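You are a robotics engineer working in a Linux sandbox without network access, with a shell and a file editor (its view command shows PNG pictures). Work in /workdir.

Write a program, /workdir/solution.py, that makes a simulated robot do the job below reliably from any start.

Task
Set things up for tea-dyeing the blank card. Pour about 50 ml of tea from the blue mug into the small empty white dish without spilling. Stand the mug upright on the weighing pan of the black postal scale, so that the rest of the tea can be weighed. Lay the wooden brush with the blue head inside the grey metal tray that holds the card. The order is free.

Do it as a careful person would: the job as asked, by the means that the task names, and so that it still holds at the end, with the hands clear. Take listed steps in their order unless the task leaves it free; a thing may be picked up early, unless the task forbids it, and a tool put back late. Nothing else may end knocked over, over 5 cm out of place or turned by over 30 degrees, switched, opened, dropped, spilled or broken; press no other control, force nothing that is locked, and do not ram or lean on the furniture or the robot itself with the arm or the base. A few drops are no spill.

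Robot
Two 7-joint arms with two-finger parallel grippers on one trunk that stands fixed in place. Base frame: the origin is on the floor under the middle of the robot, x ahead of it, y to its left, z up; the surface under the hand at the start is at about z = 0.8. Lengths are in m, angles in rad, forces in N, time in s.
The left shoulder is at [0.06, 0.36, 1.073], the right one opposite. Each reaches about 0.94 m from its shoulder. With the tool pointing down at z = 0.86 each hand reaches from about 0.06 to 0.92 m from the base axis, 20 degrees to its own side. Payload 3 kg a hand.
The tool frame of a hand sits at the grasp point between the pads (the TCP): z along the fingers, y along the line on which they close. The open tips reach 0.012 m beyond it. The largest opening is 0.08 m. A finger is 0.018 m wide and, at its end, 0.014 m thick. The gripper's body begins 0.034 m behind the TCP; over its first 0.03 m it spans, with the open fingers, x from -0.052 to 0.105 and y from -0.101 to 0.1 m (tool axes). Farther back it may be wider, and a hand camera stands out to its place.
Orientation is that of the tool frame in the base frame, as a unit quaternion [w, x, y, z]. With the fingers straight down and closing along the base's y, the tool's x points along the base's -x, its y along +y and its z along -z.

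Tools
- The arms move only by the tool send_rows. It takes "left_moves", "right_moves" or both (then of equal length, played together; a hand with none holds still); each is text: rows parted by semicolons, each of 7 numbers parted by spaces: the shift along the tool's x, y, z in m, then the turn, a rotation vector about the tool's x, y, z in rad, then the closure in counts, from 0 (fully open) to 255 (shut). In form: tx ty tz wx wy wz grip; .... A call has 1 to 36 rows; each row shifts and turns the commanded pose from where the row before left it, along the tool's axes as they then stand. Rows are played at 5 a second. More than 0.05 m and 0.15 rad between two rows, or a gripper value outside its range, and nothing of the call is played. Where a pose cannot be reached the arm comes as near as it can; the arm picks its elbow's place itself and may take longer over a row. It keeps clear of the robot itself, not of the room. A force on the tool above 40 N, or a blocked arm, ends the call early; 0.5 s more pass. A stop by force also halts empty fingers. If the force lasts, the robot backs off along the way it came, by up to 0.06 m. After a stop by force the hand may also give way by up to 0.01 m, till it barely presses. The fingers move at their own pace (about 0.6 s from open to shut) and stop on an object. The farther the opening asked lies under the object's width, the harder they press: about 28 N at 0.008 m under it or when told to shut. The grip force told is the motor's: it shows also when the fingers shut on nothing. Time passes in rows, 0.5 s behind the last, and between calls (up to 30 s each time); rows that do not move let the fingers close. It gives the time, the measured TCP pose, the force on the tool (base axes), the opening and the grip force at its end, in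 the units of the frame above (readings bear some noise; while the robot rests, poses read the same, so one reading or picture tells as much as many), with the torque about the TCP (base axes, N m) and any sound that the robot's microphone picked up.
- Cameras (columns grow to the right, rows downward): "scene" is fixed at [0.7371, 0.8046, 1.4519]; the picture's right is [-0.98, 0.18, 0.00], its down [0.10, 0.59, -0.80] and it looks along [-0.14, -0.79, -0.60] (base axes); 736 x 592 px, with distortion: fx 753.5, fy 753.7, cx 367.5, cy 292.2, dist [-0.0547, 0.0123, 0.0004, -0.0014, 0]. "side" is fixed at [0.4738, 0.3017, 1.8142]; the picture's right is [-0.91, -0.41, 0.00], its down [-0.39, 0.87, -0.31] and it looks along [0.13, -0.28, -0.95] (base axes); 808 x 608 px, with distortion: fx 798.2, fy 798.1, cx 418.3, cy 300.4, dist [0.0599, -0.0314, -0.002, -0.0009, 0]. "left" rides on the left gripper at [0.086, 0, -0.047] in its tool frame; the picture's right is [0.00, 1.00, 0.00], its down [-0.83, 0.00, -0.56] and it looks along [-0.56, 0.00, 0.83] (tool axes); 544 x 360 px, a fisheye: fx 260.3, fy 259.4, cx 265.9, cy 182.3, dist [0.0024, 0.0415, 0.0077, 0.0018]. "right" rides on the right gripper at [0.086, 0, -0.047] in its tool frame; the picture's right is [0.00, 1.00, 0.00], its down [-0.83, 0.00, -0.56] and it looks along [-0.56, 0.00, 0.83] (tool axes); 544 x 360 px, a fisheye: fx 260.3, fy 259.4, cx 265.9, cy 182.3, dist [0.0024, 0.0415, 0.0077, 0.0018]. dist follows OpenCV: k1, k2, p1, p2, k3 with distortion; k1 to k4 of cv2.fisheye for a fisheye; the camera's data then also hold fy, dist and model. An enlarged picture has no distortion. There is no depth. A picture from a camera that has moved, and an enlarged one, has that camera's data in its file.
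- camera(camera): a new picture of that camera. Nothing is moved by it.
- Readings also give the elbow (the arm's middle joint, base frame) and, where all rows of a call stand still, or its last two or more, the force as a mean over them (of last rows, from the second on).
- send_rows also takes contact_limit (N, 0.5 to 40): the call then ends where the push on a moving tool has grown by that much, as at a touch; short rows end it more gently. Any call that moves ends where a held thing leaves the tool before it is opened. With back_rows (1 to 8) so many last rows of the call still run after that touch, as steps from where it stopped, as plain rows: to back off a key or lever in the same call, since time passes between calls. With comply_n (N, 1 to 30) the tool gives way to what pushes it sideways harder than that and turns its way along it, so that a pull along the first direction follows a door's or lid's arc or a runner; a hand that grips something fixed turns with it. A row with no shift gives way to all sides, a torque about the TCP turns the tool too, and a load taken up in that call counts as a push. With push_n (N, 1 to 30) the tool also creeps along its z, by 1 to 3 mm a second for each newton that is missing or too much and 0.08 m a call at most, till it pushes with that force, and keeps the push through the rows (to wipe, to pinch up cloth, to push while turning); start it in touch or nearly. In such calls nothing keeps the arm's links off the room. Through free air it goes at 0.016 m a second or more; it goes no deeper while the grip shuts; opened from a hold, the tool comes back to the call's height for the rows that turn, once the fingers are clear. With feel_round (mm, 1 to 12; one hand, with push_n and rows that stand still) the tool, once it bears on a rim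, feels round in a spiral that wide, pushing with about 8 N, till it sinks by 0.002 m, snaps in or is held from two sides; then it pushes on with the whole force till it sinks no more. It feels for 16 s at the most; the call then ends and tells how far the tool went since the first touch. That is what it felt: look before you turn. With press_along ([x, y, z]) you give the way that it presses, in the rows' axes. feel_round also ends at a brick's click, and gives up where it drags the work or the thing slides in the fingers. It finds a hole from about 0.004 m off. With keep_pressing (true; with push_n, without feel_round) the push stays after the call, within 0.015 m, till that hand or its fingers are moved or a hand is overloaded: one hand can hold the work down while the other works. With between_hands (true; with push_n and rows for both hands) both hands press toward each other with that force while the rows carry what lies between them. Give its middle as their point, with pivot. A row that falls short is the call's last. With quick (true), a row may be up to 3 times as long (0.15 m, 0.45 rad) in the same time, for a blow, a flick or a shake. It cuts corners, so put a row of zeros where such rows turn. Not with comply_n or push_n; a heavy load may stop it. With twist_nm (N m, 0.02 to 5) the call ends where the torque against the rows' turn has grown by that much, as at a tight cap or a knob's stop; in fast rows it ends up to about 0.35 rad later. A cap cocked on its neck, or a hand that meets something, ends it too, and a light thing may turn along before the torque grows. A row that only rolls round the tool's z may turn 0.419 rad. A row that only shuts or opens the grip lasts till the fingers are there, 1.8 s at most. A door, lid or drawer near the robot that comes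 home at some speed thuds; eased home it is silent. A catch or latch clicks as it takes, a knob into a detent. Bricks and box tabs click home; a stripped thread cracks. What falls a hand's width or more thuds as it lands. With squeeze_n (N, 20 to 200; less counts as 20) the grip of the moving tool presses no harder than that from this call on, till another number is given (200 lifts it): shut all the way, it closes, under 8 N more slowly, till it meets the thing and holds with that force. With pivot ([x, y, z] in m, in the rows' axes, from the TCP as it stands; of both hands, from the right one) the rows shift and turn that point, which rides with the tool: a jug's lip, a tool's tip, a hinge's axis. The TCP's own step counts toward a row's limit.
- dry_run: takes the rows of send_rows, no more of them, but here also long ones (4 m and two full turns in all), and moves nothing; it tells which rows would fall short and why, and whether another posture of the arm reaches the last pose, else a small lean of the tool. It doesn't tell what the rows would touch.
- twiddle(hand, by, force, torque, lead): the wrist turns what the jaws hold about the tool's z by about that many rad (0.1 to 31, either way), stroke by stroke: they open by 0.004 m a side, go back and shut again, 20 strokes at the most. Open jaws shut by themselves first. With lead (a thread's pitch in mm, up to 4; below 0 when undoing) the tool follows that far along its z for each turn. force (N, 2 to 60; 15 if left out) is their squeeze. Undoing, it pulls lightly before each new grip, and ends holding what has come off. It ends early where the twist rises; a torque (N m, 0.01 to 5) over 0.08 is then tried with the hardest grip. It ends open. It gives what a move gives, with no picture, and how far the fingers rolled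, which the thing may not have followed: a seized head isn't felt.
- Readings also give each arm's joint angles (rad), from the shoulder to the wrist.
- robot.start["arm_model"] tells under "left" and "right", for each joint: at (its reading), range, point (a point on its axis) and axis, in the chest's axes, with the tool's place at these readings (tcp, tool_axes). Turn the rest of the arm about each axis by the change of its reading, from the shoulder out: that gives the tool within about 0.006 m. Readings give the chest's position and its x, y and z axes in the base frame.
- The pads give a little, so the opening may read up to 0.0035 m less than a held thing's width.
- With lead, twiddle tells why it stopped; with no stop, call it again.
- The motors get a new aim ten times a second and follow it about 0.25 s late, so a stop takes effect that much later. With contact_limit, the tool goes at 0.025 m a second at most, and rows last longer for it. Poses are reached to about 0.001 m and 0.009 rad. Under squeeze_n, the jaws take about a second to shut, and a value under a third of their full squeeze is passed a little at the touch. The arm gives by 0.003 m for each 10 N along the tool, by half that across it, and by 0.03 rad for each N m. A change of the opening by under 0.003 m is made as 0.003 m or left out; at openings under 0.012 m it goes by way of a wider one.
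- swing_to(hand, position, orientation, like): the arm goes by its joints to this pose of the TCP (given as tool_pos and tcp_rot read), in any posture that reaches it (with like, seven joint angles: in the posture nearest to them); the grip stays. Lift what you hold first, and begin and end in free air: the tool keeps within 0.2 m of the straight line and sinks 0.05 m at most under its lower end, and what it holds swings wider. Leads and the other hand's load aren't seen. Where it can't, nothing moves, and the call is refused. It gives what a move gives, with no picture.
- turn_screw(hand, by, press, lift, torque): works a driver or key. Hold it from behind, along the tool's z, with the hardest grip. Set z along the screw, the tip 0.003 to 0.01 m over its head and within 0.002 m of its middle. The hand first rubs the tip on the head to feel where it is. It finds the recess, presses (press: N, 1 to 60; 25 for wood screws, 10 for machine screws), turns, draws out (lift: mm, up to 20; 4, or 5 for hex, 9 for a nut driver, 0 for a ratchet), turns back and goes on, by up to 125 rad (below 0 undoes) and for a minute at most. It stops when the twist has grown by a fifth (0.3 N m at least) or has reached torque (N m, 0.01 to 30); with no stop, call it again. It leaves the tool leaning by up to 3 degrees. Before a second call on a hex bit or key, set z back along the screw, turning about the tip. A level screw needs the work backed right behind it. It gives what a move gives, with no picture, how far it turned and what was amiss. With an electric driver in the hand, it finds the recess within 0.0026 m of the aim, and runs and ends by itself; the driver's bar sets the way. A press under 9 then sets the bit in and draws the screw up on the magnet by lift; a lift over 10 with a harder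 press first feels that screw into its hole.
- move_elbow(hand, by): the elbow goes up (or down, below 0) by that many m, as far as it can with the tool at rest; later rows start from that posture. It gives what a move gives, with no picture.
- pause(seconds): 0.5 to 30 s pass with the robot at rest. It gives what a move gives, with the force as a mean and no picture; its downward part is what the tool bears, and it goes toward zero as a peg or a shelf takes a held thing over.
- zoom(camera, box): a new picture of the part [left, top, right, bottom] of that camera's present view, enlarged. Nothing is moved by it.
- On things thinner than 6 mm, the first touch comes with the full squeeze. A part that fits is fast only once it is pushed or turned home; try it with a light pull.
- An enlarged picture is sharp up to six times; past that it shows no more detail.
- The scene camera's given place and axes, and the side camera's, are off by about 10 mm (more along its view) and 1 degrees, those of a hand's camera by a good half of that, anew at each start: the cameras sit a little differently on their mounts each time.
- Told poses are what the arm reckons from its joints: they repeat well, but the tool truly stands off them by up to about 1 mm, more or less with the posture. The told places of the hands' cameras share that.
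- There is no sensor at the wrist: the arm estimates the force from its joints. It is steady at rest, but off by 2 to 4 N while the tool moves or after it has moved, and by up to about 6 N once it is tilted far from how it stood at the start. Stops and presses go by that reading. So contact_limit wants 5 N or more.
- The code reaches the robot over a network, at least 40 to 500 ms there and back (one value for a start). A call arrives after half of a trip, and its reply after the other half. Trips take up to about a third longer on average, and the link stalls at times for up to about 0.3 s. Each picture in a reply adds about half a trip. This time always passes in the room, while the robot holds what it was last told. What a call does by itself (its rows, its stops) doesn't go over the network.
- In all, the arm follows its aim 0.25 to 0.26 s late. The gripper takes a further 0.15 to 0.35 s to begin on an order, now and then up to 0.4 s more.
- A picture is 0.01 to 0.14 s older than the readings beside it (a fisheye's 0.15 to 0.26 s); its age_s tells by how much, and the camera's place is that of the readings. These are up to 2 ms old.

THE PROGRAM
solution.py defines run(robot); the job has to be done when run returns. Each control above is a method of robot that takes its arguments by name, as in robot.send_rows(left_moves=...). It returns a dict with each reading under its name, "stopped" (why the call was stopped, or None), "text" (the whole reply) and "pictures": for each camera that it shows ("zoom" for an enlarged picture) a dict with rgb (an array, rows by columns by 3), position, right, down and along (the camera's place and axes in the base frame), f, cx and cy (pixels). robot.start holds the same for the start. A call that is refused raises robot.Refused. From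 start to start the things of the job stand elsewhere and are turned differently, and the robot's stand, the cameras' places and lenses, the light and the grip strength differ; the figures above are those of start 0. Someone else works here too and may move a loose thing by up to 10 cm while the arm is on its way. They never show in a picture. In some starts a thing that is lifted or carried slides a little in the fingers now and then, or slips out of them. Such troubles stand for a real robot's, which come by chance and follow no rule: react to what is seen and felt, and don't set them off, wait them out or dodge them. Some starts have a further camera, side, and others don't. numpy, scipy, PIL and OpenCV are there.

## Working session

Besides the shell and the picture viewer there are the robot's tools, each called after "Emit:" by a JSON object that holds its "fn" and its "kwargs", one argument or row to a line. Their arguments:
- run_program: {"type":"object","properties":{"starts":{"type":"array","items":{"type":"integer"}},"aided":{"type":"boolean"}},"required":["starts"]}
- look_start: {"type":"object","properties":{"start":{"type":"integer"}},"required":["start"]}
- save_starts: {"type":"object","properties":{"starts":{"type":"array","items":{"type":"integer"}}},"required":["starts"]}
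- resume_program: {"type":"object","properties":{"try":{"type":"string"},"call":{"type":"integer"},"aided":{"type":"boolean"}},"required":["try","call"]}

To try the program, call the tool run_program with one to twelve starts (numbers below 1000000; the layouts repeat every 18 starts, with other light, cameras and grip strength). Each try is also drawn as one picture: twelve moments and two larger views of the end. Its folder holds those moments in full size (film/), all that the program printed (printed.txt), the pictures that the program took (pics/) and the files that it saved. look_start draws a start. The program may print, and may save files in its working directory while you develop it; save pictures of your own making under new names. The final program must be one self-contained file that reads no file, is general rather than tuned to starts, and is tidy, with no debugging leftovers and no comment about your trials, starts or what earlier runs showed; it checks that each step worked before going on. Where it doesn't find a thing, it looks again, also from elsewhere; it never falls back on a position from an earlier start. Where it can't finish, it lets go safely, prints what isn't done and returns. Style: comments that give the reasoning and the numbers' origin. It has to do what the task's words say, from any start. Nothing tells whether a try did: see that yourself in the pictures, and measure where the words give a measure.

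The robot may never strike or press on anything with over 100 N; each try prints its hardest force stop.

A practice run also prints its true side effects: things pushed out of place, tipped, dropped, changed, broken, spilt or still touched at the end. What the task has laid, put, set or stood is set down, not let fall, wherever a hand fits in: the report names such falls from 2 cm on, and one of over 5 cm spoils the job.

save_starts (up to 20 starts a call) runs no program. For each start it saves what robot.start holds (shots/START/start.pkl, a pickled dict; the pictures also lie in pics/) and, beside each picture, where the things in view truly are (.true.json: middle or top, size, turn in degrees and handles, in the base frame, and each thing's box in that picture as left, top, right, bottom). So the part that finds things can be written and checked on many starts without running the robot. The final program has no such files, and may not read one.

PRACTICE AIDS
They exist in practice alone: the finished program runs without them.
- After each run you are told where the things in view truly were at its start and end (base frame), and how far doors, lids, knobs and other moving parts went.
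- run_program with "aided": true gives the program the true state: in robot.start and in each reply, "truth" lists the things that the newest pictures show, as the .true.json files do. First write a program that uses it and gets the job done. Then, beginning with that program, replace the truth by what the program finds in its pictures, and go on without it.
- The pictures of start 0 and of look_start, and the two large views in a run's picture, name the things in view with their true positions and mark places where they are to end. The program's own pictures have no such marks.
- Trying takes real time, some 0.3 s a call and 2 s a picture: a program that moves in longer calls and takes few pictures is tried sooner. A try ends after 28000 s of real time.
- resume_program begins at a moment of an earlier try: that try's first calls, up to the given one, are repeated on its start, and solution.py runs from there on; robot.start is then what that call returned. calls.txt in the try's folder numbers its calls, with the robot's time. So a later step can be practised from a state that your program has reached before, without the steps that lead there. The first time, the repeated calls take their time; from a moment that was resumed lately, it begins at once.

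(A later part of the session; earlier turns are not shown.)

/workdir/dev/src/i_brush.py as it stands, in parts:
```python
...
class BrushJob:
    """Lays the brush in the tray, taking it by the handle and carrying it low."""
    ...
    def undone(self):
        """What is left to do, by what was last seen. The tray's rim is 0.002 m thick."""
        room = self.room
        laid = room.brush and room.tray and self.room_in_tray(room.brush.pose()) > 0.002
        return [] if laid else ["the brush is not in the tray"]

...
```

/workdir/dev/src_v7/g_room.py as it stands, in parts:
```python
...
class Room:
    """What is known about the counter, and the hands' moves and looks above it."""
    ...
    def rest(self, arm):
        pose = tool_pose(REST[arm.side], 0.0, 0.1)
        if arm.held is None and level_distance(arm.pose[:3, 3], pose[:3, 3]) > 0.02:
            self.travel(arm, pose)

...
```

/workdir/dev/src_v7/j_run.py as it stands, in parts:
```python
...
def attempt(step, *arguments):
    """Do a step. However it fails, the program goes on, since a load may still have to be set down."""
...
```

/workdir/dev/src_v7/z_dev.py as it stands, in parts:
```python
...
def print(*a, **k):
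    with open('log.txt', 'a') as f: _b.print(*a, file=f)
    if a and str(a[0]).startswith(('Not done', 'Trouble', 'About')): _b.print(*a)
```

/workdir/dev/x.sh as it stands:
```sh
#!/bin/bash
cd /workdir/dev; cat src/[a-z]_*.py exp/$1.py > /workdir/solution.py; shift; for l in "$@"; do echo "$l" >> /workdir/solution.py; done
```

```bash
cd /workdir/runs; for d in 049_*; do echo == $d; grep "^grasp\|^touch\|^shut\|held thing\|lies\|hangs\|^lay\|^laid\|^slide" $d/log.txt | cut -c1-100 | awk '/hangs/{h=h" "$(NF-1); next} {if(h)print " hangs:"h; h=""; print}'; done; cd ../dev; cat > exp/edge.py <<'E'
def run(robot):
    np.set_printoptions(suppress=True, linewidth=200, legacy="1.25")
    class R:
        Refused = robot.Refused
        def __getattr__(self, n): return getattr(robot, n)
    r = R(); r.start = dict(robot.start)
    pics = {}
    for n in ("left", "right"): pics[n] = robot.camera(camera=n)["pictures"][n]
    r.start["pictures"] = pics
    r.start.setdefault("arm_model", {"left": {"point": [[0.06, 0.36, 0.0]]}, "right": {"point": [[0.06, -0.36, 0.0]]}})
    room = Room(r)
    job = BrushJob(room)
    attempt(job.do)
    print("Not done:", job.undone())
    room.rest(room.arms[0]); room.rest(room.arms[1])
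E
./x.sh edge
```

```text
== 049_start10
grasp right -2.18 [ 0.688 -0.005  0.812] yaw -62 pitch 0.0 0.066 along 0.085
stopped right 34.7 stopped in row 9 (right hand): the force on the tool changed by as much as was as
touch [-0.0003 -0.0006  0.0014] 0.006 [-0.9, -0.8, 0.1]
shut 0.0384
  lies [0. 1. 0.] -9.0 0.07
 hangs: -5 -5 -5 -5
stopped right 57.0 stopped in row 24 (right hand): the force on the tool changed by as much as was a
lay [ 0.4966 -0.0876  0.8159] 0.0381 [-0.9, 0.4, 0.6]
laid [ 0.5287 -0.1691  0.808 ] 112 0.0143
== 049_start11
slide right 0.13 0.0035 [-0.046  0.039  0.   ] [ 0.858 -0.135  0.822] yaw 0 pitch 0.25
stopped right 28.4 stopped in row 14 (right hand): the force on the tool changed by as much as was a
grasp right 0.88 [ 0.815 -0.101  0.814] yaw -63 pitch 0.2 0.048 along 0.025
stopped right 47.5 stopped in row 8 (right hand): the force on the tool changed by as much as was as
touch [0.0006 0.0002 0.0008] 0.006 [-0.2, -1.0, -2.2]
shut 0.0227
  lies [-1. -1.  0.] 1.0 0.16
 hangs: -4 -2 -4 -2 -4
stopped right 67.7 stopped in row 24 (right hand): the force on the tool changed by as much as was a
lay [ 0.619  -0.1275  0.8176] 0.0227 [0.2, -1.7, -2.1]
laid [ 0.6436 -0.1348  0.808 ] 166 0.0181
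== 049_start13
grasp right -2.13 [ 0.644 -0.346  0.812] yaw -97 pitch 0.0 0.057 along 0.056
stopped right 33.2 stopped in row 8 (right hand): the force on the tool changed by as much as was as
touch [-0.0002 -0.      0.0009] 0.006 [-0.1, -1.6, -1.7]
shut 0.0355
  lies [4. 0. 0.] 0.0 0.19
stopped right 37.8 stopped in row 3 (right hand): the held thing left the tool; the commanded pose i
 hangs: -17
lay [ 0.643  -0.3459  0.8421] 0.0 [-2.0, -0.3, -2.8]
grasp right -2.13 [ 0.644 -0.347  0.812] yaw -97 pitch 0.0 0.058 along 0.056
stopped right 66.1 stopped in row 8 (right hand): the force on the tool changed by as much as was as
touch [-0.0007 -0.0005  0.001 ] 0.006 [-0.8, -1.0, -1.5]
shut 0.0355
  lies [ 2.  -0.5  0. ] -0.5 0.18
 hangs: -2 -4 -2 -7 -7 -4 -4
stopped right 94.2 stopped in row 25 (right hand): the force on the tool changed by as much as was a
lay [ 0.5811 -0.0347  0.8165] 0.0355 [0.5, -0.9, -0.8]
laid [0.56   0.0158 0.808 ] -64 0.0171
== 049_start14
grasp right -1.94 [ 0.727 -0.033  0.812] yaw -89 pitch 0.0 0.071 along 0.056
stopped right 33.1 stopped in row 9 (right hand): the force on the tool changed by as much as was as
touch [-0.0002  0.0001  0.0011] 0.006 [0.0, -0.1, 0.9]
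shut 0.0413
  lies [-3. -1.  0.] 6.0 -0.07
 hangs: -3 -3 -3 -5 -9 -5 -7 -9 -7 -6
stopped right 64.0 stopped in row 24 (right hand): the force on the tool changed by as much as was a
lay [ 0.5359 -0.2038  0.816 ] 0.0413 [-1.3, 0.6, 1.8]
laid [ 0.5517 -0.1476  0.808 ] -102 0.0159
== 049_start3
grasp right -2.36 [ 0.785 -0.108  0.812] yaw -24 pitch 0.0 0.062 along 0.056
stopped right 29.7 stopped in row 9 (right hand): the force on the tool changed by as much as was as
touch [ 0.0005 -0.0007  0.0009] 0.006 [-0.3, 1.8, 1.9]
shut 0.0353
  lies [2.  0.5 0. ] 0.5 0.12
 hangs: -4 -2 -4 -4 -5 -1 -4
stopped right 55.4 stopped in row 24 (right hand): the force on the tool changed by as much as was a
lay [ 0.5823 -0.0947  0.8168] 0.0353 [0.5, 2.7, 0.7]
laid [ 0.6063 -0.0451  0.808 ] -115 0.0198
== 049_start7
grasp right 1.26 [ 0.778 -0.099  0.814] yaw -50 pitch 0.2 0.052 along 0.025
stopped right 37.0 stopped in row 9 (right hand): the force on the tool changed by as much as was as
touch [0.0004 0.0004 0.0008] 0.006 [-0.1, 0.1, 0.4]
shut 0.0225
  lies [ 1.  -0.5  0. ] -3.5 0.26
 hangs: -3 -2 -1 -1 -2
stopped right 62.9 stopped in row 23 (right hand): the force on the tool changed by as much as was a
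lay [ 0.5735 -0.029   0.818 ] 0.022 [0.3, 0.9, 0.6]
laid [ 0.5852 -0.0484  0.808 ] 118 0.0128
```

Emit:
{"fn": "resume_program", "kwargs": {
  "try": "044_start9003",
  "call": 124
}}

```text
start 9003: the program ran to its end; ended at 270 s after 72 calls; force stops 1, the hardest at 40 N; side effects: none; picture: runs/050_start9003/film.png
truly, at the start (base frame, m): mug middle [0.801, 0.057, 0.847], turned -19.0 degrees; dye dish middle [0.58, 0.134, 0.815], turned -90.0 degrees; postal scale pan top [0.628, 0.274, 0.818], turned -90.0 degrees; paste brush middle [0.833, -0.129, 0.806], turned 156.0 degrees; dyeing tray top [0.61, -0.046, 0.802], turned -90.0 degrees; postal scale tare button middle [0.524, 0.219, 0.819], slid to -0.0 (shut 0.0, open 0.002); postal scale middle [0.61, 0.274, 0.809], turned -90.0 degrees; dyeing tray middle [0.61, -0.046, 0.807], turned -90.0 degrees; blank dyeing card middle [0.61, -0.046, 0.802], turned -87.0 degrees; spray bottle trigger middle [0.83, -0.266, 0.98], turned to -0.0 degrees (shut 0.0, open 20.0); sponge middle [0.59, -0.35, 0.816]; wax pellet middle [0.629, 0.401, 0.805], turned -39.0 degrees; bee seal die middle [0.55, 0.51, 0.844], turned -90.0 degrees; wax pellet middle [0.631, 0.423, 0.805], turned -56.0 degrees; wax pellet middle [0.651, 0.404, 0.805], turned 29.0 degrees; wax pellet middle [0.649, 0.424, 0.805], turned 12.0 degrees
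truly, at the end (base frame, m): mug middle [0.642, 0.263, 0.865], turned -32.0 degrees; dye dish middle [0.58, 0.134, 0.815], turned -90.0 degrees; postal scale pan top [0.628, 0.274, 0.818], turned -90.0 degrees; paste brush middle [0.605, -0.061, 0.807], turned -116.0 degrees; dyeing tray top [0.61, -0.046, 0.802], turned -90.0 degrees; bee seal die middle [0.55, 0.51, 0.844], turned -90.0 degrees; sponge middle [0.59, -0.35, 0.816]; stone tile middle [0.56, 0.62, 0.804], turned -90.0 degrees; wax pellet middle [0.631, 0.423, 0.805], turned -56.0 degrees; wax pellet middle [0.633, 0.442, 0.805], turned -73.0 degrees; wax pellet middle [0.634, 0.457, 0.805], turned -90.0 degrees; wax pellet middle [0.629, 0.401, 0.805], turned -39.0 degrees; postal scale tare button middle [0.524, 0.219, 0.819], slid to -0.0 (shut 0.0, open 0.002); wax pellet middle [0.647, 0.454, 0.805], turned -22.0 degrees; wax pellet middle [0.647, 0.439, 0.805], turned -5.0 degrees; wax pellet middle [0.649, 0.424, 0.805], turned 12.0 degrees
truly, parts that move: postal scale tare button slides from 0 (shut) to 2 (open) mm: -0 at the start, -0 to -0 on the way, -0 at the end; spray bottle trigger turns from 0 (shut) to 20 (open) degrees: -0 at the start, -0 to -0 on the way, -0 at the end; right supply cupboard door turns from 0 (shut) to 108 (open) degrees: 0 at the start, 0 to 0 on the way, 0 at the end
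Not done: []
```

```bash
cd /workdir; ls runs | tail -5; cat runs/050_start9003/log.txt 2>/dev/null | tail -80; ls runs/050_start9003; cat dev/exp/edge.py
```

```text
049_start13
049_start14
049_start3
049_start7
050_start9003
wall 0.930 scale (0.610 0.272 0) tray (0.608 -0.046 -90) dish None mug (0.629 0.272 -36) brush (0.791 -0.190 172) ['purple(0.827 -0.299 0)', 'green(0.590 -0.350 0)', 'red(0.703 0.579 0)']
elbow left 185.2 0.361 0.361 [0.0149, 0.3329, 1.395] None
again brush (array([ 0.7822, -0.1888,  0.808 ]), 172, 1.84)
space [ 0.7816 -0.1882  0.8121] 172 ends [0. 8.]
grasp right 0.93 [ 0.757 -0.185  0.82 ] yaw -8 pitch 0.26 0.048 along 0.025
shows wood 24 1.0
shows blue 24 1.0
touch [-0.0001  0.0003 -0.0051] 0.006 [-1.1, -0.2, -1.3]
stopped right 202.3 stopped in row 1 (right hand): the force on the tool passed its limit at 40 N (the readings are from after the stop); the commanded pose is now the me [ 0.757  -0.1844  0.8146] [-0.6, -0.7, -2.0]
shut 0.0082
pushover [-0.004 -0.03  -0.   ] 0.0401
again tray (array([ 0.608, -0.054,  0.814]), -90, 0.82)
laid [ 0.7818 -0.2055  0.808 ] 175 -0.1923
again brush (array([ 0.7784, -0.2052,  0.808 ]), 175, 1.88)
space [ 0.7789 -0.2052  0.808 ] 175 ends [0. 0.]
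grasp right 1.1 [ 0.754 -0.203  0.815] yaw -5 pitch 0.3 0.048 along 0.025
shows wood 24 1.0
shows blue 24 1.0
stopped right 228.1 stopped in row 9 (right hand): the force on the tool changed by as much as was asked; the commanded pose now lies on the row's line, as far along as t [ 0.7537 -0.2027  0.8149] [-0.9, 1.0, -0.7]
touch [-0.0005  0.0001  0.0013] 0.006 [-1.1, 0.8, -0.6]
shut 0.0218
  lies [2. 0. 0.] 1.0 0.27
leg 234.8 0.055 [ 0.726 -0.182  0.852] 0.0218
  hangs 234.8 [0. 0. 0.] [0. 0.] 0.24 0 0.0218
leg 237.1 0.055 [ 0.698 -0.162  0.85 ] 0.0218
  hangs 237.1 [0. 0. 0.] [0. 0.] 0.24 0 0.0218
leg 239.3 0.055 [ 0.672 -0.14   0.851] 0.0218
  hangs 239.3 [-2.  0. -1.] [ 1. -1.] 0.22 -3 0.0218
leg 241.4 0.055 [ 0.646 -0.12   0.851] 0.0218
  hangs 241.4 [-2.  0.  0.] [ 0. -1.] 0.25 0 0.0218
leg 243.8 0.055 [ 0.622 -0.098  0.85 ] 0.0218
  hangs 243.8 [-2.  0.  0.] [ 0. -1.] 0.2 0 0.0218
leg 246.0 0.055 [ 0.598 -0.074  0.851] 0.021
  hangs 246.0 [ 0.  0. -1.] [ 0. -2.] 0.1 -1 0.021
there [0.004 0.008 0.   ] 0.88 [0.004 0.008 0.   ] 0.88
stopped right 252.3 stopped in row 24 (right hand): the force on the tool changed by as much as was asked; the commanded pose now lies on the row's line, as far along as  [ 0.5988 -0.0742  0.8189] [-1.5, -0.4, -0.5]
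lay [ 0.5988 -0.0742  0.8189] 0.021 [-1.5, -0.4, -0.5]
elbow right 259.0 0.674 0.565 [0.2659, -0.3383, 1.325] None
again tray (array([ 0.608, -0.048,  0.814]), -90, 0.85)
elbow right 264.6 0.525 0.525 [0.111, -0.3169, 1.3931] None
space [ 0.6093 -0.0593  0.808 ] -117 ends [0. 0.]
laid [ 0.6093 -0.0593  0.808 ] -117 0.0086
Not done: []
elbow right 267.6 0.611 0.609 [0.0402, -0.315, 1.396] None
calls.txt
film
film.png
log.txt
pics
printed.txt
solution.py
def run(robot):
    np.set_printoptions(suppress=True, linewidth=200, legacy="1.25")
    class R:
        Refused = robot.Refused
        def __getattr__(self, n): return getattr(robot, n)
    r = R(); r.start = dict(robot.start)
    pics = {}
    for n in ("left", "right"): pics[n] = robot.camera(camera=n)["pictures"][n]
    r.start["pictures"] = pics
    r.start.setdefault("arm_model", {"left": {"point": [[0.06, 0.36, 0.0]]}, "right": {"point": [[0.06, -0.36, 0.0]]}})
    room = Room(r)
    job = BrushJob(room)
    attempt(job.do)
    print("Not done:", job.undone())
    room.rest(room.arms[0]); room.rest(room.arms[1])
```

```bash
cd /workdir/dev; cat src/i_brush.py
```

```text
# ------------------------------------------------------------------ the brush

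TRAY_FLOOR = 0.002
HANDLE_WIDTH = 0.02
# The brush in its own frame: origin on top of its middle, x toward the head.
BRUSH = np.vstack([box_points((first, -width / 2, -BRUSH_THICKNESS), (last, width / 2, top), 0.03)
                   for first, last, width, top in ((BRUSH_TAIL, BRUSH_NECK, HANDLE_WIDTH, 0.0),
                                                   (BRUSH_NECK, BRUSH_TIP, BRUSH_WIDTH, 0.003))])
# The brush can tip between the pads, and a low end would drag the tray along by its rim. So it is
# carried as if it hung 0.009 m lower than it does.
SAGGING_BRUSH = BRUSH - 0.009 * UP
# Where along the brush the fingers may take it, and what that costs: the middle of the handle is
# best; the head is for when nothing else can be got at.
GRIP_SPOTS = {-0.07: 0.18, -0.04: 0.09, -0.015: 0.015, 0.005: 0.045, 0.025: 0.1, 0.056: 0.9, 0.085: 1.5}


def gripped_width(along):
    """The most that the brush measures across, under pads that are 0.018 m wide."""
    return BRUSH_WIDTH if along > BRUSH_NECK else 2 * np.interp(along + 0.009, *BRUSH_HANDLE.T)


class BrushJob:
    """Lays the brush in the tray, taking it by the handle and carrying it low."""

    def __init__(self, room):
        self.room = room
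        self.arm = None
        self.view = None        # the last picture of the held brush
        self.fumbles = 0        # grasps that have failed since the brush was last held or slid

    def room_in_tray(self, lying):
        """The least distance from the brush to the outside of the tray's rim."""
        return -self.room.tray.beside(placed(lying, BRUSH)).max()

    def how_it_lies(self, arm, view):
        """The pose of the brush that this view has just shown.

        After a slip it may rest on something, such as the tray's rim. Where that could be, a second
        view from beside the first tells how high it lies.
        """
        room, brush = self.room, self.room.brush
        if self.room_in_tray(brush.pose()) > 0.012 or room.clearance(placed(brush.pose(), BRUSH), brush) > 0.006:
            return brush.pose()
        options = []
        for aside in (-0.12, 0.12, -0.08, 0.08):
            pose = frame(aside * heading(brush.yaw + np.pi / 2)) @ arm.pose
            cost = (pose[0, 3] - 10 * abs(aside) + penalty(arm.spare_reach(pose), 0.005, 0.03)
                    + penalty(room.room_round(arm, pose), 0.012, 0.035))
            options.append((cost, arm, [pose]))
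        best = room.cheapest(options)
        if best is None or not room.travel(arm, best[2][0]):
            return brush.pose()
        second = arm.look()
        survey = Survey([second], brush)
        again = find_brush(survey, room.on_counter(survey, brush))
        if again is None or level_distance(again.place, brush.place) > 0.035:
            return brush.pose()
        lying = brush_in_space((view, second), (brush, again))
        print("space", np.round(lying[:3, 3], 4), round(np.degrees(bearing(lying[:3, 0]))), "ends", np.round((placed(lying, [(BRUSH_TAIL, 0, 0), (BRUSH_TIP, 0, 0)])[:, 2] - 0.808) * 1000))  #DEV
        brush.place, brush.yaw, brush.top = lying[:3, 3].copy(), bearing(lying[:3, 0]), placed(lying, BRUSH)[:, 2].max()
        return lying

    def laying_options(self, arm, held):
        """Ways to lay the brush, as (cost, arm, tool pose). Aslant, it has the most room all round."""
        tray, options, tool = self.room.tray, [], np.linalg.inv(held)
        middle = (*tray.place[:2], COUNTER_Z + TRAY_FLOOR + BRUSH_THICKNESS)
        for yaw in tray.yaw + np.radians([half + skew for half in (0, 180) for skew in (-35, -25, -12, 0, 12, 25, 35)]):
            lying = level_pose(middle, yaw)
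            pose = lying @ tool
            cost = (penalty(self.room_in_tray(lying), 0.012, 0.024) + 0.3 * abs(tool_yaw(pose))
                    + penalty(spare_turn(pose), 0.0, 0.3) + penalty(arm.spare_reach(pose), 0.01, 0.03))
            if np.isfinite(cost):
                cost += penalty(self.room.clearance(placed(pose, HAND), self.room.brush), 0.003, 0.015)
            options.append((cost, arm, [pose]))
        return options

    def finger_room(self, grasp, opening):
        """The least gap round the fingers. They may both be outside the tray, above its rim, or inside it."""
        room, fingers = self.room, placed(grasp, finger_points(opening))
        return max(room.clearance(fingers, room.brush), -0.006 - room.tray.beside(fingers).max())

    def plan_grasp(self, lying):
        """The arm, its tool pose and opening, and the brush's pose in the tool once the fingers shut; or None.

        Where the wall or the reach forbids gripping square across the handle, the fingers come
        down a little askew and swing the brush into line as they shut.
        """
        room, brush, options = self.room, self.room.brush, []
        in_tray = room.tray.beside(brush.place) < 0
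        head = Thing(placed(lying, [(BRUSH_NECK + BRUSH_TIP) / 2, 0, 0]), brush.yaw, (BRUSH_HEAD, BRUSH_WIDTH))
        for arm, flip, along, pitch in itertools.product(room.arms, (0, np.pi), GRIP_SPOTS, (0, 0.1, 0.2, 0.3, 0.4)):
            # The fingertips' lowest corner is level with the handle's underside.
            tcp = (along, 0.0, 0.0125 * np.cos(pitch) + 0.009 * np.sin(pitch) - BRUSH_THICKNESS)
            held, laying = np.linalg.inv(tool_pose(tcp, flip, pitch)), None
            for skew in np.radians([0, -10, 10, -20, 20]):
                grasp = lying @ tool_pose(tcp, flip + skew, pitch)
                cost = (level_distance(arm.pose[:3, 3], brush.place) + abs(skew) + 0.5 * pitch + GRIP_SPOTS[along]
                        + 0.1 * abs(tool_yaw(grasp)) + penalty(spare_turn(grasp), 0.0, 0.3)
                        + penalty(arm.spare_reach(raised(grasp, 0.08)), 0.003, 0.02))
                if not np.isfinite(cost):
                    continue
                width = (gripped_width(along) + 0.018 * abs(np.sin(skew))) / np.cos(skew)
                # A finger comes down 0.013 m off the handle, or else midway between it and what lies beside it.
                margin = min(0.013, (self.finger_room(grasp, width + 0.026) + 0.013) / 2)
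                opening, hand = width + 2 * margin, placed(grasp, HAND)
                cost += penalty(margin, 0.002, 0.011) + penalty(hand[:, 2].min() - COUNTER_Z, 0.008, 0.012)
                if not np.isfinite(cost):
                    continue
                laying = laying or least_costly(self.laying_options(arm, held))
                cost += laying[0] + penalty(room.clearance(hand, brush), 0.003, 0.02)
                cost += penalty(self.finger_room(grasp, opening), 0.001, 0.008)
                if along < BRUSH_NECK:
                    cost += penalty(head.gaps(placed(grasp, finger_points(opening))).min(), 0.005, 0.008)
                if skew and not in_tray:
                    cost += penalty(room.clearance(placed(grasp @ held, BRUSH), brush), 0.002, 0.01)
                options.append((cost, arm, [raised(grasp, 0.08), grasp, *laying[2]], opening, held))
        best = room.cheapest(options)
        if best is None:
            return None
        print("grasp", best[1].name, round(best[0], 2), np.round(best[2][1][:3, 3], 3), "yaw", round(np.degrees(tool_yaw(best[2][1]))), "pitch", round(np.arccos(min(1, -best[2][1][2, 2])), 2), round(best[3], 3), "along", np.round(np.linalg.inv(best[4])[0, 3], 3))  #DEV
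        return best[1], best[2][1], best[3], best[4]

    def slide_worth(self, lying, shift, along):
        """The room for a hand `along` the shifted brush, less a little for the way; -inf if the way is barred."""
        room, brush, points = self.room, self.room.brush, placed(lying, BRUSH)
        way = room.clearance(points + np.linspace(0, shift, 6)[:, None], brush)
        if way.min() < min(way[0], 0.006) - 0.002 or points[:, 0].min() + shift[0] < room.wall - COUNTER_DEPTH + 0.03:
            return -np.inf
        square = tool_pose(placed(lying, (along, 0.0, 0.0)) + shift, wrap(2 * brush.yaw) / 2, 0.0)
        hand = placed(square, np.vstack([HAND, finger_points(0.045)]))
        return min(room.clearance(hand, brush), 0.015) - 0.05 * np.linalg.norm(shift)

    def sliding_option(self, arm, touch, shift, press, cost, body):
        poses = np.array([touch, frame(shift / 2) @ touch, frame(shift) @ touch])
        cost += (0.2 * abs(tool_yaw(touch)) + penalty(spare_turn(touch), 0.0, 0.3)
                 + penalty(arm.spare_reach(poses).min(), 0.005, 0.03)
                 + penalty(self.room.clearance(placed(poses, body), self.room.brush).min(), 0.001, 0.02))
        return cost, arm, [raised(touch, 0.04), *poses], press

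    def pushing_options(self, lying):
        """Ways to push the brush along by an end, with the fingertips 0.002 m over the counter."""
        brush, body, options = self.room.brush, np.vstack([HAND, finger_points(0.0)]), []
        for end, far in itertools.product((1, -1), (0.05, 0.08, 0.11)):
            shift = -end * far * heading(brush.yaw)
            worth = self.slide_worth(lying, shift, -0.05)
            tcp = (*placed(lying, (end * (BRUSH_TIP + 0.022), 0.0, 0.0))[:2], COUNTER_Z + 0.0125)
            for arm, quarter in itertools.product(self.room.arms, range(4) if worth > 0.002 else []):
                touch = tool_pose(tcp, brush.yaw + quarter * np.pi / 2, 0.0)
                options.append(self.sliding_option(arm, touch, shift - end * 0.01 * heading(brush.yaw), -0.002,
                                                   -100 * worth, body))
        return options

    def drawing_options(self, lying):
        """Ways to draw the brush along under the fingertips.

        The arm's give makes 5 to 10 N of pressing 0.0035 m; the rubber pads then hold better than the
        counter. They would jam if they went away from the shoulder or the way they lean.
        """
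        shifts = [far * heading(angle) for far in (0.03, 0.06, 0.09) for angle in np.radians(np.arange(0, 360, 20))]
        worths = np.array([self.slide_worth(lying, shift, 0.0) for shift in shifts])
        # The fingers slip more easily on the head, but its side stands further off a wall.
        spots = {(along, 0.0, 0.0): 3 * abs(along) for along in (-0.09, -0.065, -0.035, 0.0, 0.025)}
        spots.update({(0.052, aside, 0.003): 1.5 for aside in (-0.01, 0.01)})
        options = []
        for arm in self.room.arms:
            inward = np.where(shifts @ (lying[:3, 3] - arm.shoulder) <= 0, worths, -np.inf)
            shift, worth = shifts[inward.argmax()], inward.max()
            for spot, yaw, pitch in itertools.product(spots, np.radians(np.arange(-80, 81, 20)),
                                                      (0.0, 0.1, 0.25, 0.4, 0.55)):
                if pitch * (shift @ heading(yaw)) <= 0:
                    # Leaning fingers bear with their lower edge, which is 0.009 m off the middle.
                    touch = tool_pose(placed(lying, spot), yaw, pitch) @ frame((-0.009 if pitch else 0.0, 0.0, -0.0125))
                    cost = abs(pitch - 0.1) + spots[spot] - 100 * worth
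                    options.append(self.sliding_option(arm, touch, shift, 0.0035, cost, HAND))
        return options

    def slide_clear(self, lying):
        """Slide the brush, with the shut fingertips, to where a hand has room round it.

        Pushing it by an end is surest; where that gains nothing, as beside the wall, it is drawn by its top.
        """
        room = self.room
        best = room.cheapest(self.pushing_options(lying)) or room.cheapest(self.drawing_options(lying))
        if best is None:
            raise Trouble("neither hand can take hold of the brush")
        _, arm, (above, touch, _, end), press = best
        arm.grip, shift = SHUT, (end - touch)[:3, 3]
        print("slide", arm.name, round(best[0], 2), press, np.round(shift, 3), np.round(touch[:3, 3], 3), "yaw", round(np.degrees(tool_yaw(touch))), "pitch", round(np.arccos(min(1, -touch[2, 2])), 2))  #DEV
        if room.travel(arm, above) and arm.go(raised(touch, 0.016), contact_limit=8.0) and arm.feel_down(0.023):
            pressed = raised(arm.pose, -press)
            arm.play([pressed, pressed] + glide(pressed, frame(shift) @ pressed, 0.025), contact_limit=22.0)
            print("slid", np.round(arm.pose[:3, 3] - touch[:3, 3], 4), arm.last[arm.name + "_wrist_force"])  #DEV
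            room.brush.place += shift
        arm.go(raised(arm.pose, 0.05), speed=0.1)
        arm.set_grip(OPEN)

    def in_fingers(self):
        return self.arm.width > 0.005

    def holding(self):
        """Whether the brush is still in the fingers. If it has tipped between them, that is noted in its shape."""
        arm = self.arm
        if self.in_fingers():
            self.view = arm.look()
            seen = held_brush(self.view, arm.load_pose(), arm.pose[:3, 3], True)
            arm.shape = [placed(np.linalg.inv(arm.load_pose()) @ seen, BRUSH), SAGGING_BRUSH]
            print("  hangs", arm.last["t"], np.round(DEVOPT["fit"][0][:3] * 1000), np.round(np.degrees(DEVOPT["fit"][0][4:])), round(DEVOPT["fit"][1], 2), round((arm.shape[0][:, 2].min() + BRUSH_THICKNESS) * 1000), arm.width)  #DEV
        return self.in_fingers()

    def straddle(self, grasp, opening):
        """Lower the open fingers beside the handle. False if they meet something too high up.

        The handle is only 0.007 m thick, so the fingertips feel for the top that it lies on. Where
        it lies higher they stop a little under it, and above the tray's rim if that is between them.
        """
        arm, tray, reach = self.arm, self.room.tray, opening / 2 + 0.014
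        # A finger may just catch an edge, since places are known to about 0.003 m: then try to either side.
        beside = [grasp @ frame((0.0, aside, 0.0)) for aside in (-0.0035, 0.0035)]
        for pose in [grasp, *sorted(beside, key=lambda one: -self.finger_room(one, opening))]:
            tips = placed(pose, box_points((-0.009, -reach, 0.0125), (0.009, reach, 0.0125), 0.01))
            across_rim = tips[:, 2].min() > tray.top and tray.beside(tips).min() < 0 < tray.beside(tips).max() + 0.004
            further = min(0.006, tips[:, 2].min() - tray.top - 0.001) if across_rim else 0.006
            if arm.go(raised(pose, 0.008), contact_limit=8.0) and arm.feel_down(0.008 + further):
                arm.go(raised(arm.pose, 0.001))
            print("touch", np.round(arm.pose[:3, 3] - grasp[:3, 3], 4), round(further, 4), arm.last[arm.name + "_wrist_force"])  #DEV
            if arm.pose[2, 3] < grasp[2, 3] + 0.006:
                return True
            arm.go(raised(arm.pose, 0.015), speed=0.1)
        return False

    def push_over(self):
        """Tip a brush that stands on its edge between the fingers onto its face, toward the side with more room."""
        room, arm = self.room, self.arm
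        # The fingertips meet the handle's upper half, and pass over the brush once it lies flat.
        start = raised(arm.pose, COUNTER_Z + 0.028 - arm.pose[2, 3])
        points = np.vstack([placed(start, HAND), placed(room.brush.pose(), BRUSH)])
        shift = max((aside * heading(tool_yaw(start) + np.pi / 2) for aside in (-0.03, 0.03)),
                    key=lambda one: room.clearance(points + one, room.brush))
        arm.set_grip(grip_for(0.04))
        if arm.go(start):
            arm.go(frame(shift) @ start, contact_limit=8.0)
        print("pushover", np.round(shift, 3), arm.width)  #DEV

    def pick_up(self):
        """True once the brush is in the hand, a little above where it lay."""
        room = self.room
        nearest = min(room.arms, key=lambda one: level_distance(one.shoulder, room.brush.place))
        view = room.find_again(nearest, "brush", 0.19)
        if view is None:
            return False
        lying = self.how_it_lies(nearest, view)
        # A grasp that has failed twice won't work a third time where the brush lies now.
        plan = self.plan_grasp(lying) if self.fumbles < 2 else None
        if plan is None:
            self.fumbles = 0
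            self.slide_clear(lying)
            return False
        arm, grasp, opening, held = plan
        self.arm, arm.grip = arm, grip_for(opening)
        if not room.travel(arm, raised(grasp, 0.04)):
            return False
        if not (shows_brush(arm.look(), lying) or "brush" in room.hard_to_see):
            room.look_for_missed(arm, "brush", 0.19)
            return False
        if self.straddle(grasp, opening):
            arm.set_grip(SHUT)
            print("shut", arm.width)  #DEV
            # The handle is 0.015 m wide or more; narrower than 0.0125 m, the brush is on its edge.
            if self.in_fingers() and arm.width < 0.0125:
                self.push_over()
            elif self.in_fingers() and arm.width < gripped_width(np.linalg.inv(held)[0, 3]) + 0.007:
                arm.take(held_brush(arm.look(), arm.pose @ held, arm.pose[:3, 3], False), [SAGGING_BRUSH], BRUSH_LEG)
                print("  lies", np.round(DEVOPT["fit"][0][:3] * 1000, 1), np.round(np.degrees(DEVOPT["fit"][0][5]), 1), round(DEVOPT["fit"][1], 2))  #DEV
                room.brush, self.fumbles = None, 0
                return arm.go(raised(arm.pose, CARRY_GAP), speed=0.05) and self.in_fingers()
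        self.fumbles += 1
        arm.set_grip(grip_for(opening))
        arm.go(raised(arm.pose, 0.08))
        arm.set_grip(OPEN)
        return False

    def take_to_tray(self):
        """Carry the brush to over the tray. False if it has to be put down elsewhere first."""
        room, arm = self.room, self.arm
        best = room.cheapest(self.laying_options(arm, arm.held))
        if best is None or not room.carry(arm, best[2][0] @ arm.held, self.holding):
            return False
        if still_there(self.view, room.tray) or "tray" in room.hard_to_see:
            return True
        self.let_go(room.tray)
        room.look_for_missed(arm, "tray", 0.27)
        return False

    def lay_down(self):
        """Feel for what lies under the brush, and let go."""
        room, arm = self.room, self.arm
        if self.in_fingers():
            arm.feel_down(0.07)
        print("lay", np.round(arm.pose[:3, 3], 4), arm.width, arm.last[arm.name + "_wrist_force"])  #DEV
        lying, arm.held = arm.load_pose(), None
        room.brush = Thing((*lying[:2, 3], COUNTER_Z + BRUSH_THICKNESS), bearing(lying[:3, 0]),
                           (BRUSH_LENGTH, BRUSH_WIDTH))
        # Off the card by a hair first, or the opening fingers would drag it.
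        arm.go(raised(arm.pose, 0.001))
        arm.set_grip(grip_for(arm.width + 0.018))
        arm.go(raised(arm.pose, 0.06), speed=0.1)
        arm.set_grip(OPEN)

    def let_go(self, missed=None):
        if self.arm is not None and self.arm.held is not None:
            self.room.carry_aside(self.arm, self.holding, missed)
            self.lay_down()

    def look_into_tray(self):
        room = self.room
        view, brush = room.find_again(self.arm, "tray", 0.27), None
        if view is not None:
            survey = Survey([view], room.brush)
            brush = find_brush(survey, room.on_counter(survey))
        if brush is None:
            room.survey("brush", "tray")
        else:
            room.brush = brush
            if not self.undone():
                self.how_it_lies(self.arm, view)
        print("laid", np.round(room.brush.place, 4), round(np.degrees(room.brush.yaw)), round(self.room_in_tray(room.brush.pose()), 4))  #DEV

    def undone(self):
        """What is left to do, by what was last seen. The tray's rim is 0.002 m thick."""
        room = self.room
        laid = room.brush and room.tray and self.room_in_tray(room.brush.pose()) > 0.002
        return [] if laid else ["the brush is not in the tray"]

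    def do(self):
        room = self.room
        if room.brush is None or room.tray is None:
            room.survey("brush", "tray")
        for _ in range(8):
            if self.arm is not None and room.tray.beside(room.brush.place) < BRUSH_LENGTH / 2:
                self.look_into_tray()
                if not self.undone():
                    return
            if self.pick_up() and self.take_to_tray():
                self.lay_down()
            self.let_go()
```

```bash
cd /workdir/dev; cat src/f_arm.py
```

```text
# ------------------------------------------------------------------ the arms

ROW_TIME = 0.2
OPEN, SHUT = 0, 255


def grip_for(opening):
    return round(SHUT * (1 - opening / 0.08))


def tool_pose(position, yaw, pitch):
    """Fingers down and closing across `yaw`, their tips leant that way by `pitch`."""
    return frame(position, turn(yaw * UP) @ turn([0.0, -pitch, 0.0]) @ np.diag([-1.0, 1.0, -1.0]))


def tool_yaw(pose):
    return bearing(-pose[:3, 0])


def spare_turn(pose):
    """How much further the wrist could turn about the upright: its last joint has more range to the right."""
    return min(np.radians(88) - tool_yaw(pose), np.radians(115) + tool_yaw(pose))


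def step_between(first, second):
    """The row that leads from one pose to the next."""
    step = np.linalg.inv(first) @ second
    return np.r_[step[:3, 3], Rotation.from_matrix(step[:3, :3]).as_rotvec()]


def eased(seconds):
    """How much of a move is done after each row, if it eases in and out so that tea doesn't slosh.

    `seconds` is how long it would last at its top speed throughout.
    """
    shares = np.linspace(0, 1, int(1.5 * seconds / ROW_TIME) + 2)[1:]
    return shares ** 2 * (3 - 2 * shares)


def glide(start, end, speed=0.22, spin=0.65):
    """A pose for each row of a straight move."""
    step = step_between(start, end)
    seconds = max(np.linalg.norm(step[:3]) / speed, np.linalg.norm(step[3:]) / spin)
    return [start @ frame(share * step[:3], turn(share * step[3:])) for share in eased(seconds)]


class Arm:
    """One arm with its hand and camera."""

    def __init__(self, robot, name):
        self.robot, self.name = robot, name
        self.side = 1 if name == "left" else -1
        self.shoulder = np.add(robot.start["chest position"], robot.start["arm_model"][name]["point"][0])
        self.grip = OPEN
        self.held = None        # the pose of what the hand carries, in the tool frame
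        self.shape = []         # its shape, as clouds of points in its own frame
        self.source = None      # the pose in which it was picked up
        self.leg = None         # how far it is carried between two looks at it
        self.mount, self.mount_fit = np.zeros(6), 0.0
        self.note(robot.start)

    def note(self, reply):
        w, x, y, z = reply[self.name + "_tcp_rot"]
        self.pose = frame(reply[self.name + "_tool_pos"], Rotation.from_quat([x, y, z, w]).as_matrix())
        self.width = reply[self.name + "_grip_width"]
        self.roll = reply[self.name + "_joint angles"][2]
        self.stopped = reply["stopped"]
        DEVOPT[self.name + "out"] = max(DEVOPT.get(self.name + "out", 0), self.side * reply[self.name + "_elbow"][1])  #DEV
        self.last = reply  #DEV

    def take(self, pose, shape, leg):
        """Note that the hand now holds something of that shape in that pose."""
        self.held, self.shape, self.source, self.leg = np.linalg.inv(self.pose) @ pose, shape, pose, leg

    def load_pose(self):
        return self.pose @ self.held

    def load(self):
        """What the hand carries, as clouds of points."""
        return [] if self.held is None else [placed(self.load_pose(), points) for points in self.shape]

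    def bulk(self):
        """The hand and its load, as clouds of points."""
        return [placed(self.pose, part) for part in HAND_PARTS] + self.load()

    def rows(self, poses):
        steps = [step_between(*pair) for pair in zip([self.pose, *poses], poses)]
        return {self.name + "_moves": "; ".join(" ".join(f"{value:.5f}" for value in step) + f" {self.grip}"
                                                for step in steps)}

    def play(self, poses, **options):
        """Go through the poses, one a row. False if something ended the move early."""
        for first in range(0, len(poses), 36):
            self.note(self.robot.send_rows(**self.rows(poses[first:first + 36]), **options))
            if self.stopped:
                print("stopped", self.name, self.last["t"], self.stopped[:150], np.round(self.pose[:3, 3], 4), self.last[self.name + "_wrist_force"])  #DEV
                return False
        return True

    def go(self, pose, speed=0.22, spin=0.65, **options):
        """Glide to a pose and come to rest. False if the hand didn't get there."""
        done = self.play(glide(self.pose, pose, speed, spin) + [pose], **options)
        miss = step_between(self.pose, pose)
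        if done and (np.linalg.norm(miss[:3]) > 0.003 or np.linalg.norm(miss[3:]) > 0.02): print("missed", self.name, self.last["t"], np.round(pose[:3, 3], 3), np.round(miss, 4), self.last["text"][:200])  #DEV
        return done and np.linalg.norm(miss[:3]) < 0.008 and np.linalg.norm(miss[3:]) < 0.04

    def feel_down(self, distance):
        """Sink by up to that much, slowly enough for a soft stop. True if it met something."""
        # 0.0015 m a row: the stop comes 0.25 s late, which then adds about 6 N.
        poses = [raised(self.pose, -down) for down in np.arange(0.0015, distance + 0.001, 0.0015)]
        return not self.play(poses, contact_limit=6.0)

    def set_grip(self, grip):
        self.grip = grip
        self.play([self.pose])

    def raise_elbow(self):
        """With the upper arm rolled, the elbow would swing out at the side wall as the hand draws back."""
        if abs(self.roll) > 0.35:
            was = self.roll  #DEV
            self.note(self.robot.move_elbow(hand=self.name, by=0.1))
            print("elbow", self.name, self.last["t"], was, self.roll, self.last[self.name + "_elbow"], self.stopped)  #DEV

    def spare_reach(self, pose):
        """How much further the arm could stretch in that pose."""
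        # By the arm's model the wrist circles the tool's z 0.207 m behind the TCP at a radius of
        # 0.088 m, and upper arm and forearm together are 0.719 m long.
        x, y, z = np.einsum("...i,...ij->j...", self.shoulder - pose[..., :3, 3], pose[..., :3, :3])
        return 0.719 - np.hypot(np.hypot(x, y) - 0.088, z + 0.207)

    def can_play(self, poses):
        try:
            reply = self.robot.dry_run(**self.rows(poses))
        except self.robot.Refused:
            return False
        if "every row" not in reply["text"]: print("dry", reply["text"][:160])  #DEV
        return self.name + " hand would fall short" not in reply

    def view_of(self, picture):
        """A picture of this hand's camera; with open fingers it also tells how the camera sits."""
        if self.width > 0.079 and self.mount_fit < 0.9:
            mount, fit = measure_mount(picture)
            if fit > max(self.mount_fit, 0.5):
                self.mount, self.mount_fit = mount, fit
        return View(picture, self.load(), self.mount, self.width)

    def look(self):
        return self.view_of(self.robot.camera(camera=self.name)["pictures"][self.name])

    def zoom(self, view, place, radius):
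        return view.zoom(self.robot, self.name, place, radius) or view


def box_points(low, high, step=0.02):
    """Points on the faces of a box."""
    lines = [np.linspace(a, b, int(abs(b - a) / step) + 2) for a, b in zip(low, high)]
    points = np.stack(np.meshgrid(*lines), -1).reshape(-1, 3)
    return points[(np.isclose(points, low) | np.isclose(points, high)).any(1)]


# The hand behind the fingers, in the tool frame: body, its thicker middle, camera, plug, wrist.
HAND_PARTS = [box_points((-0.023, -0.102, -0.112), (0.023, 0.102, -0.034)),
              box_points((-0.031, -0.05, -0.112), (0.031, 0.05, -0.034)),
              box_points((0.06, -0.02, -0.09), (0.112, 0.02, -0.047)),
              box_points((-0.054, -0.03, -0.09), (-0.031, 0.03, -0.046)),
              box_points((-0.056, -0.06, -0.29), (0.056, 0.09, -0.113), 0.03)]
HAND = np.vstack(HAND_PARTS)


def finger_points(opening):
    return np.vstack([box_points((-0.01, side * opening / 2, -0.034), (0.01, side * (opening / 2 + 0.015), 0.01))
                      for side in (1, -1)])
```

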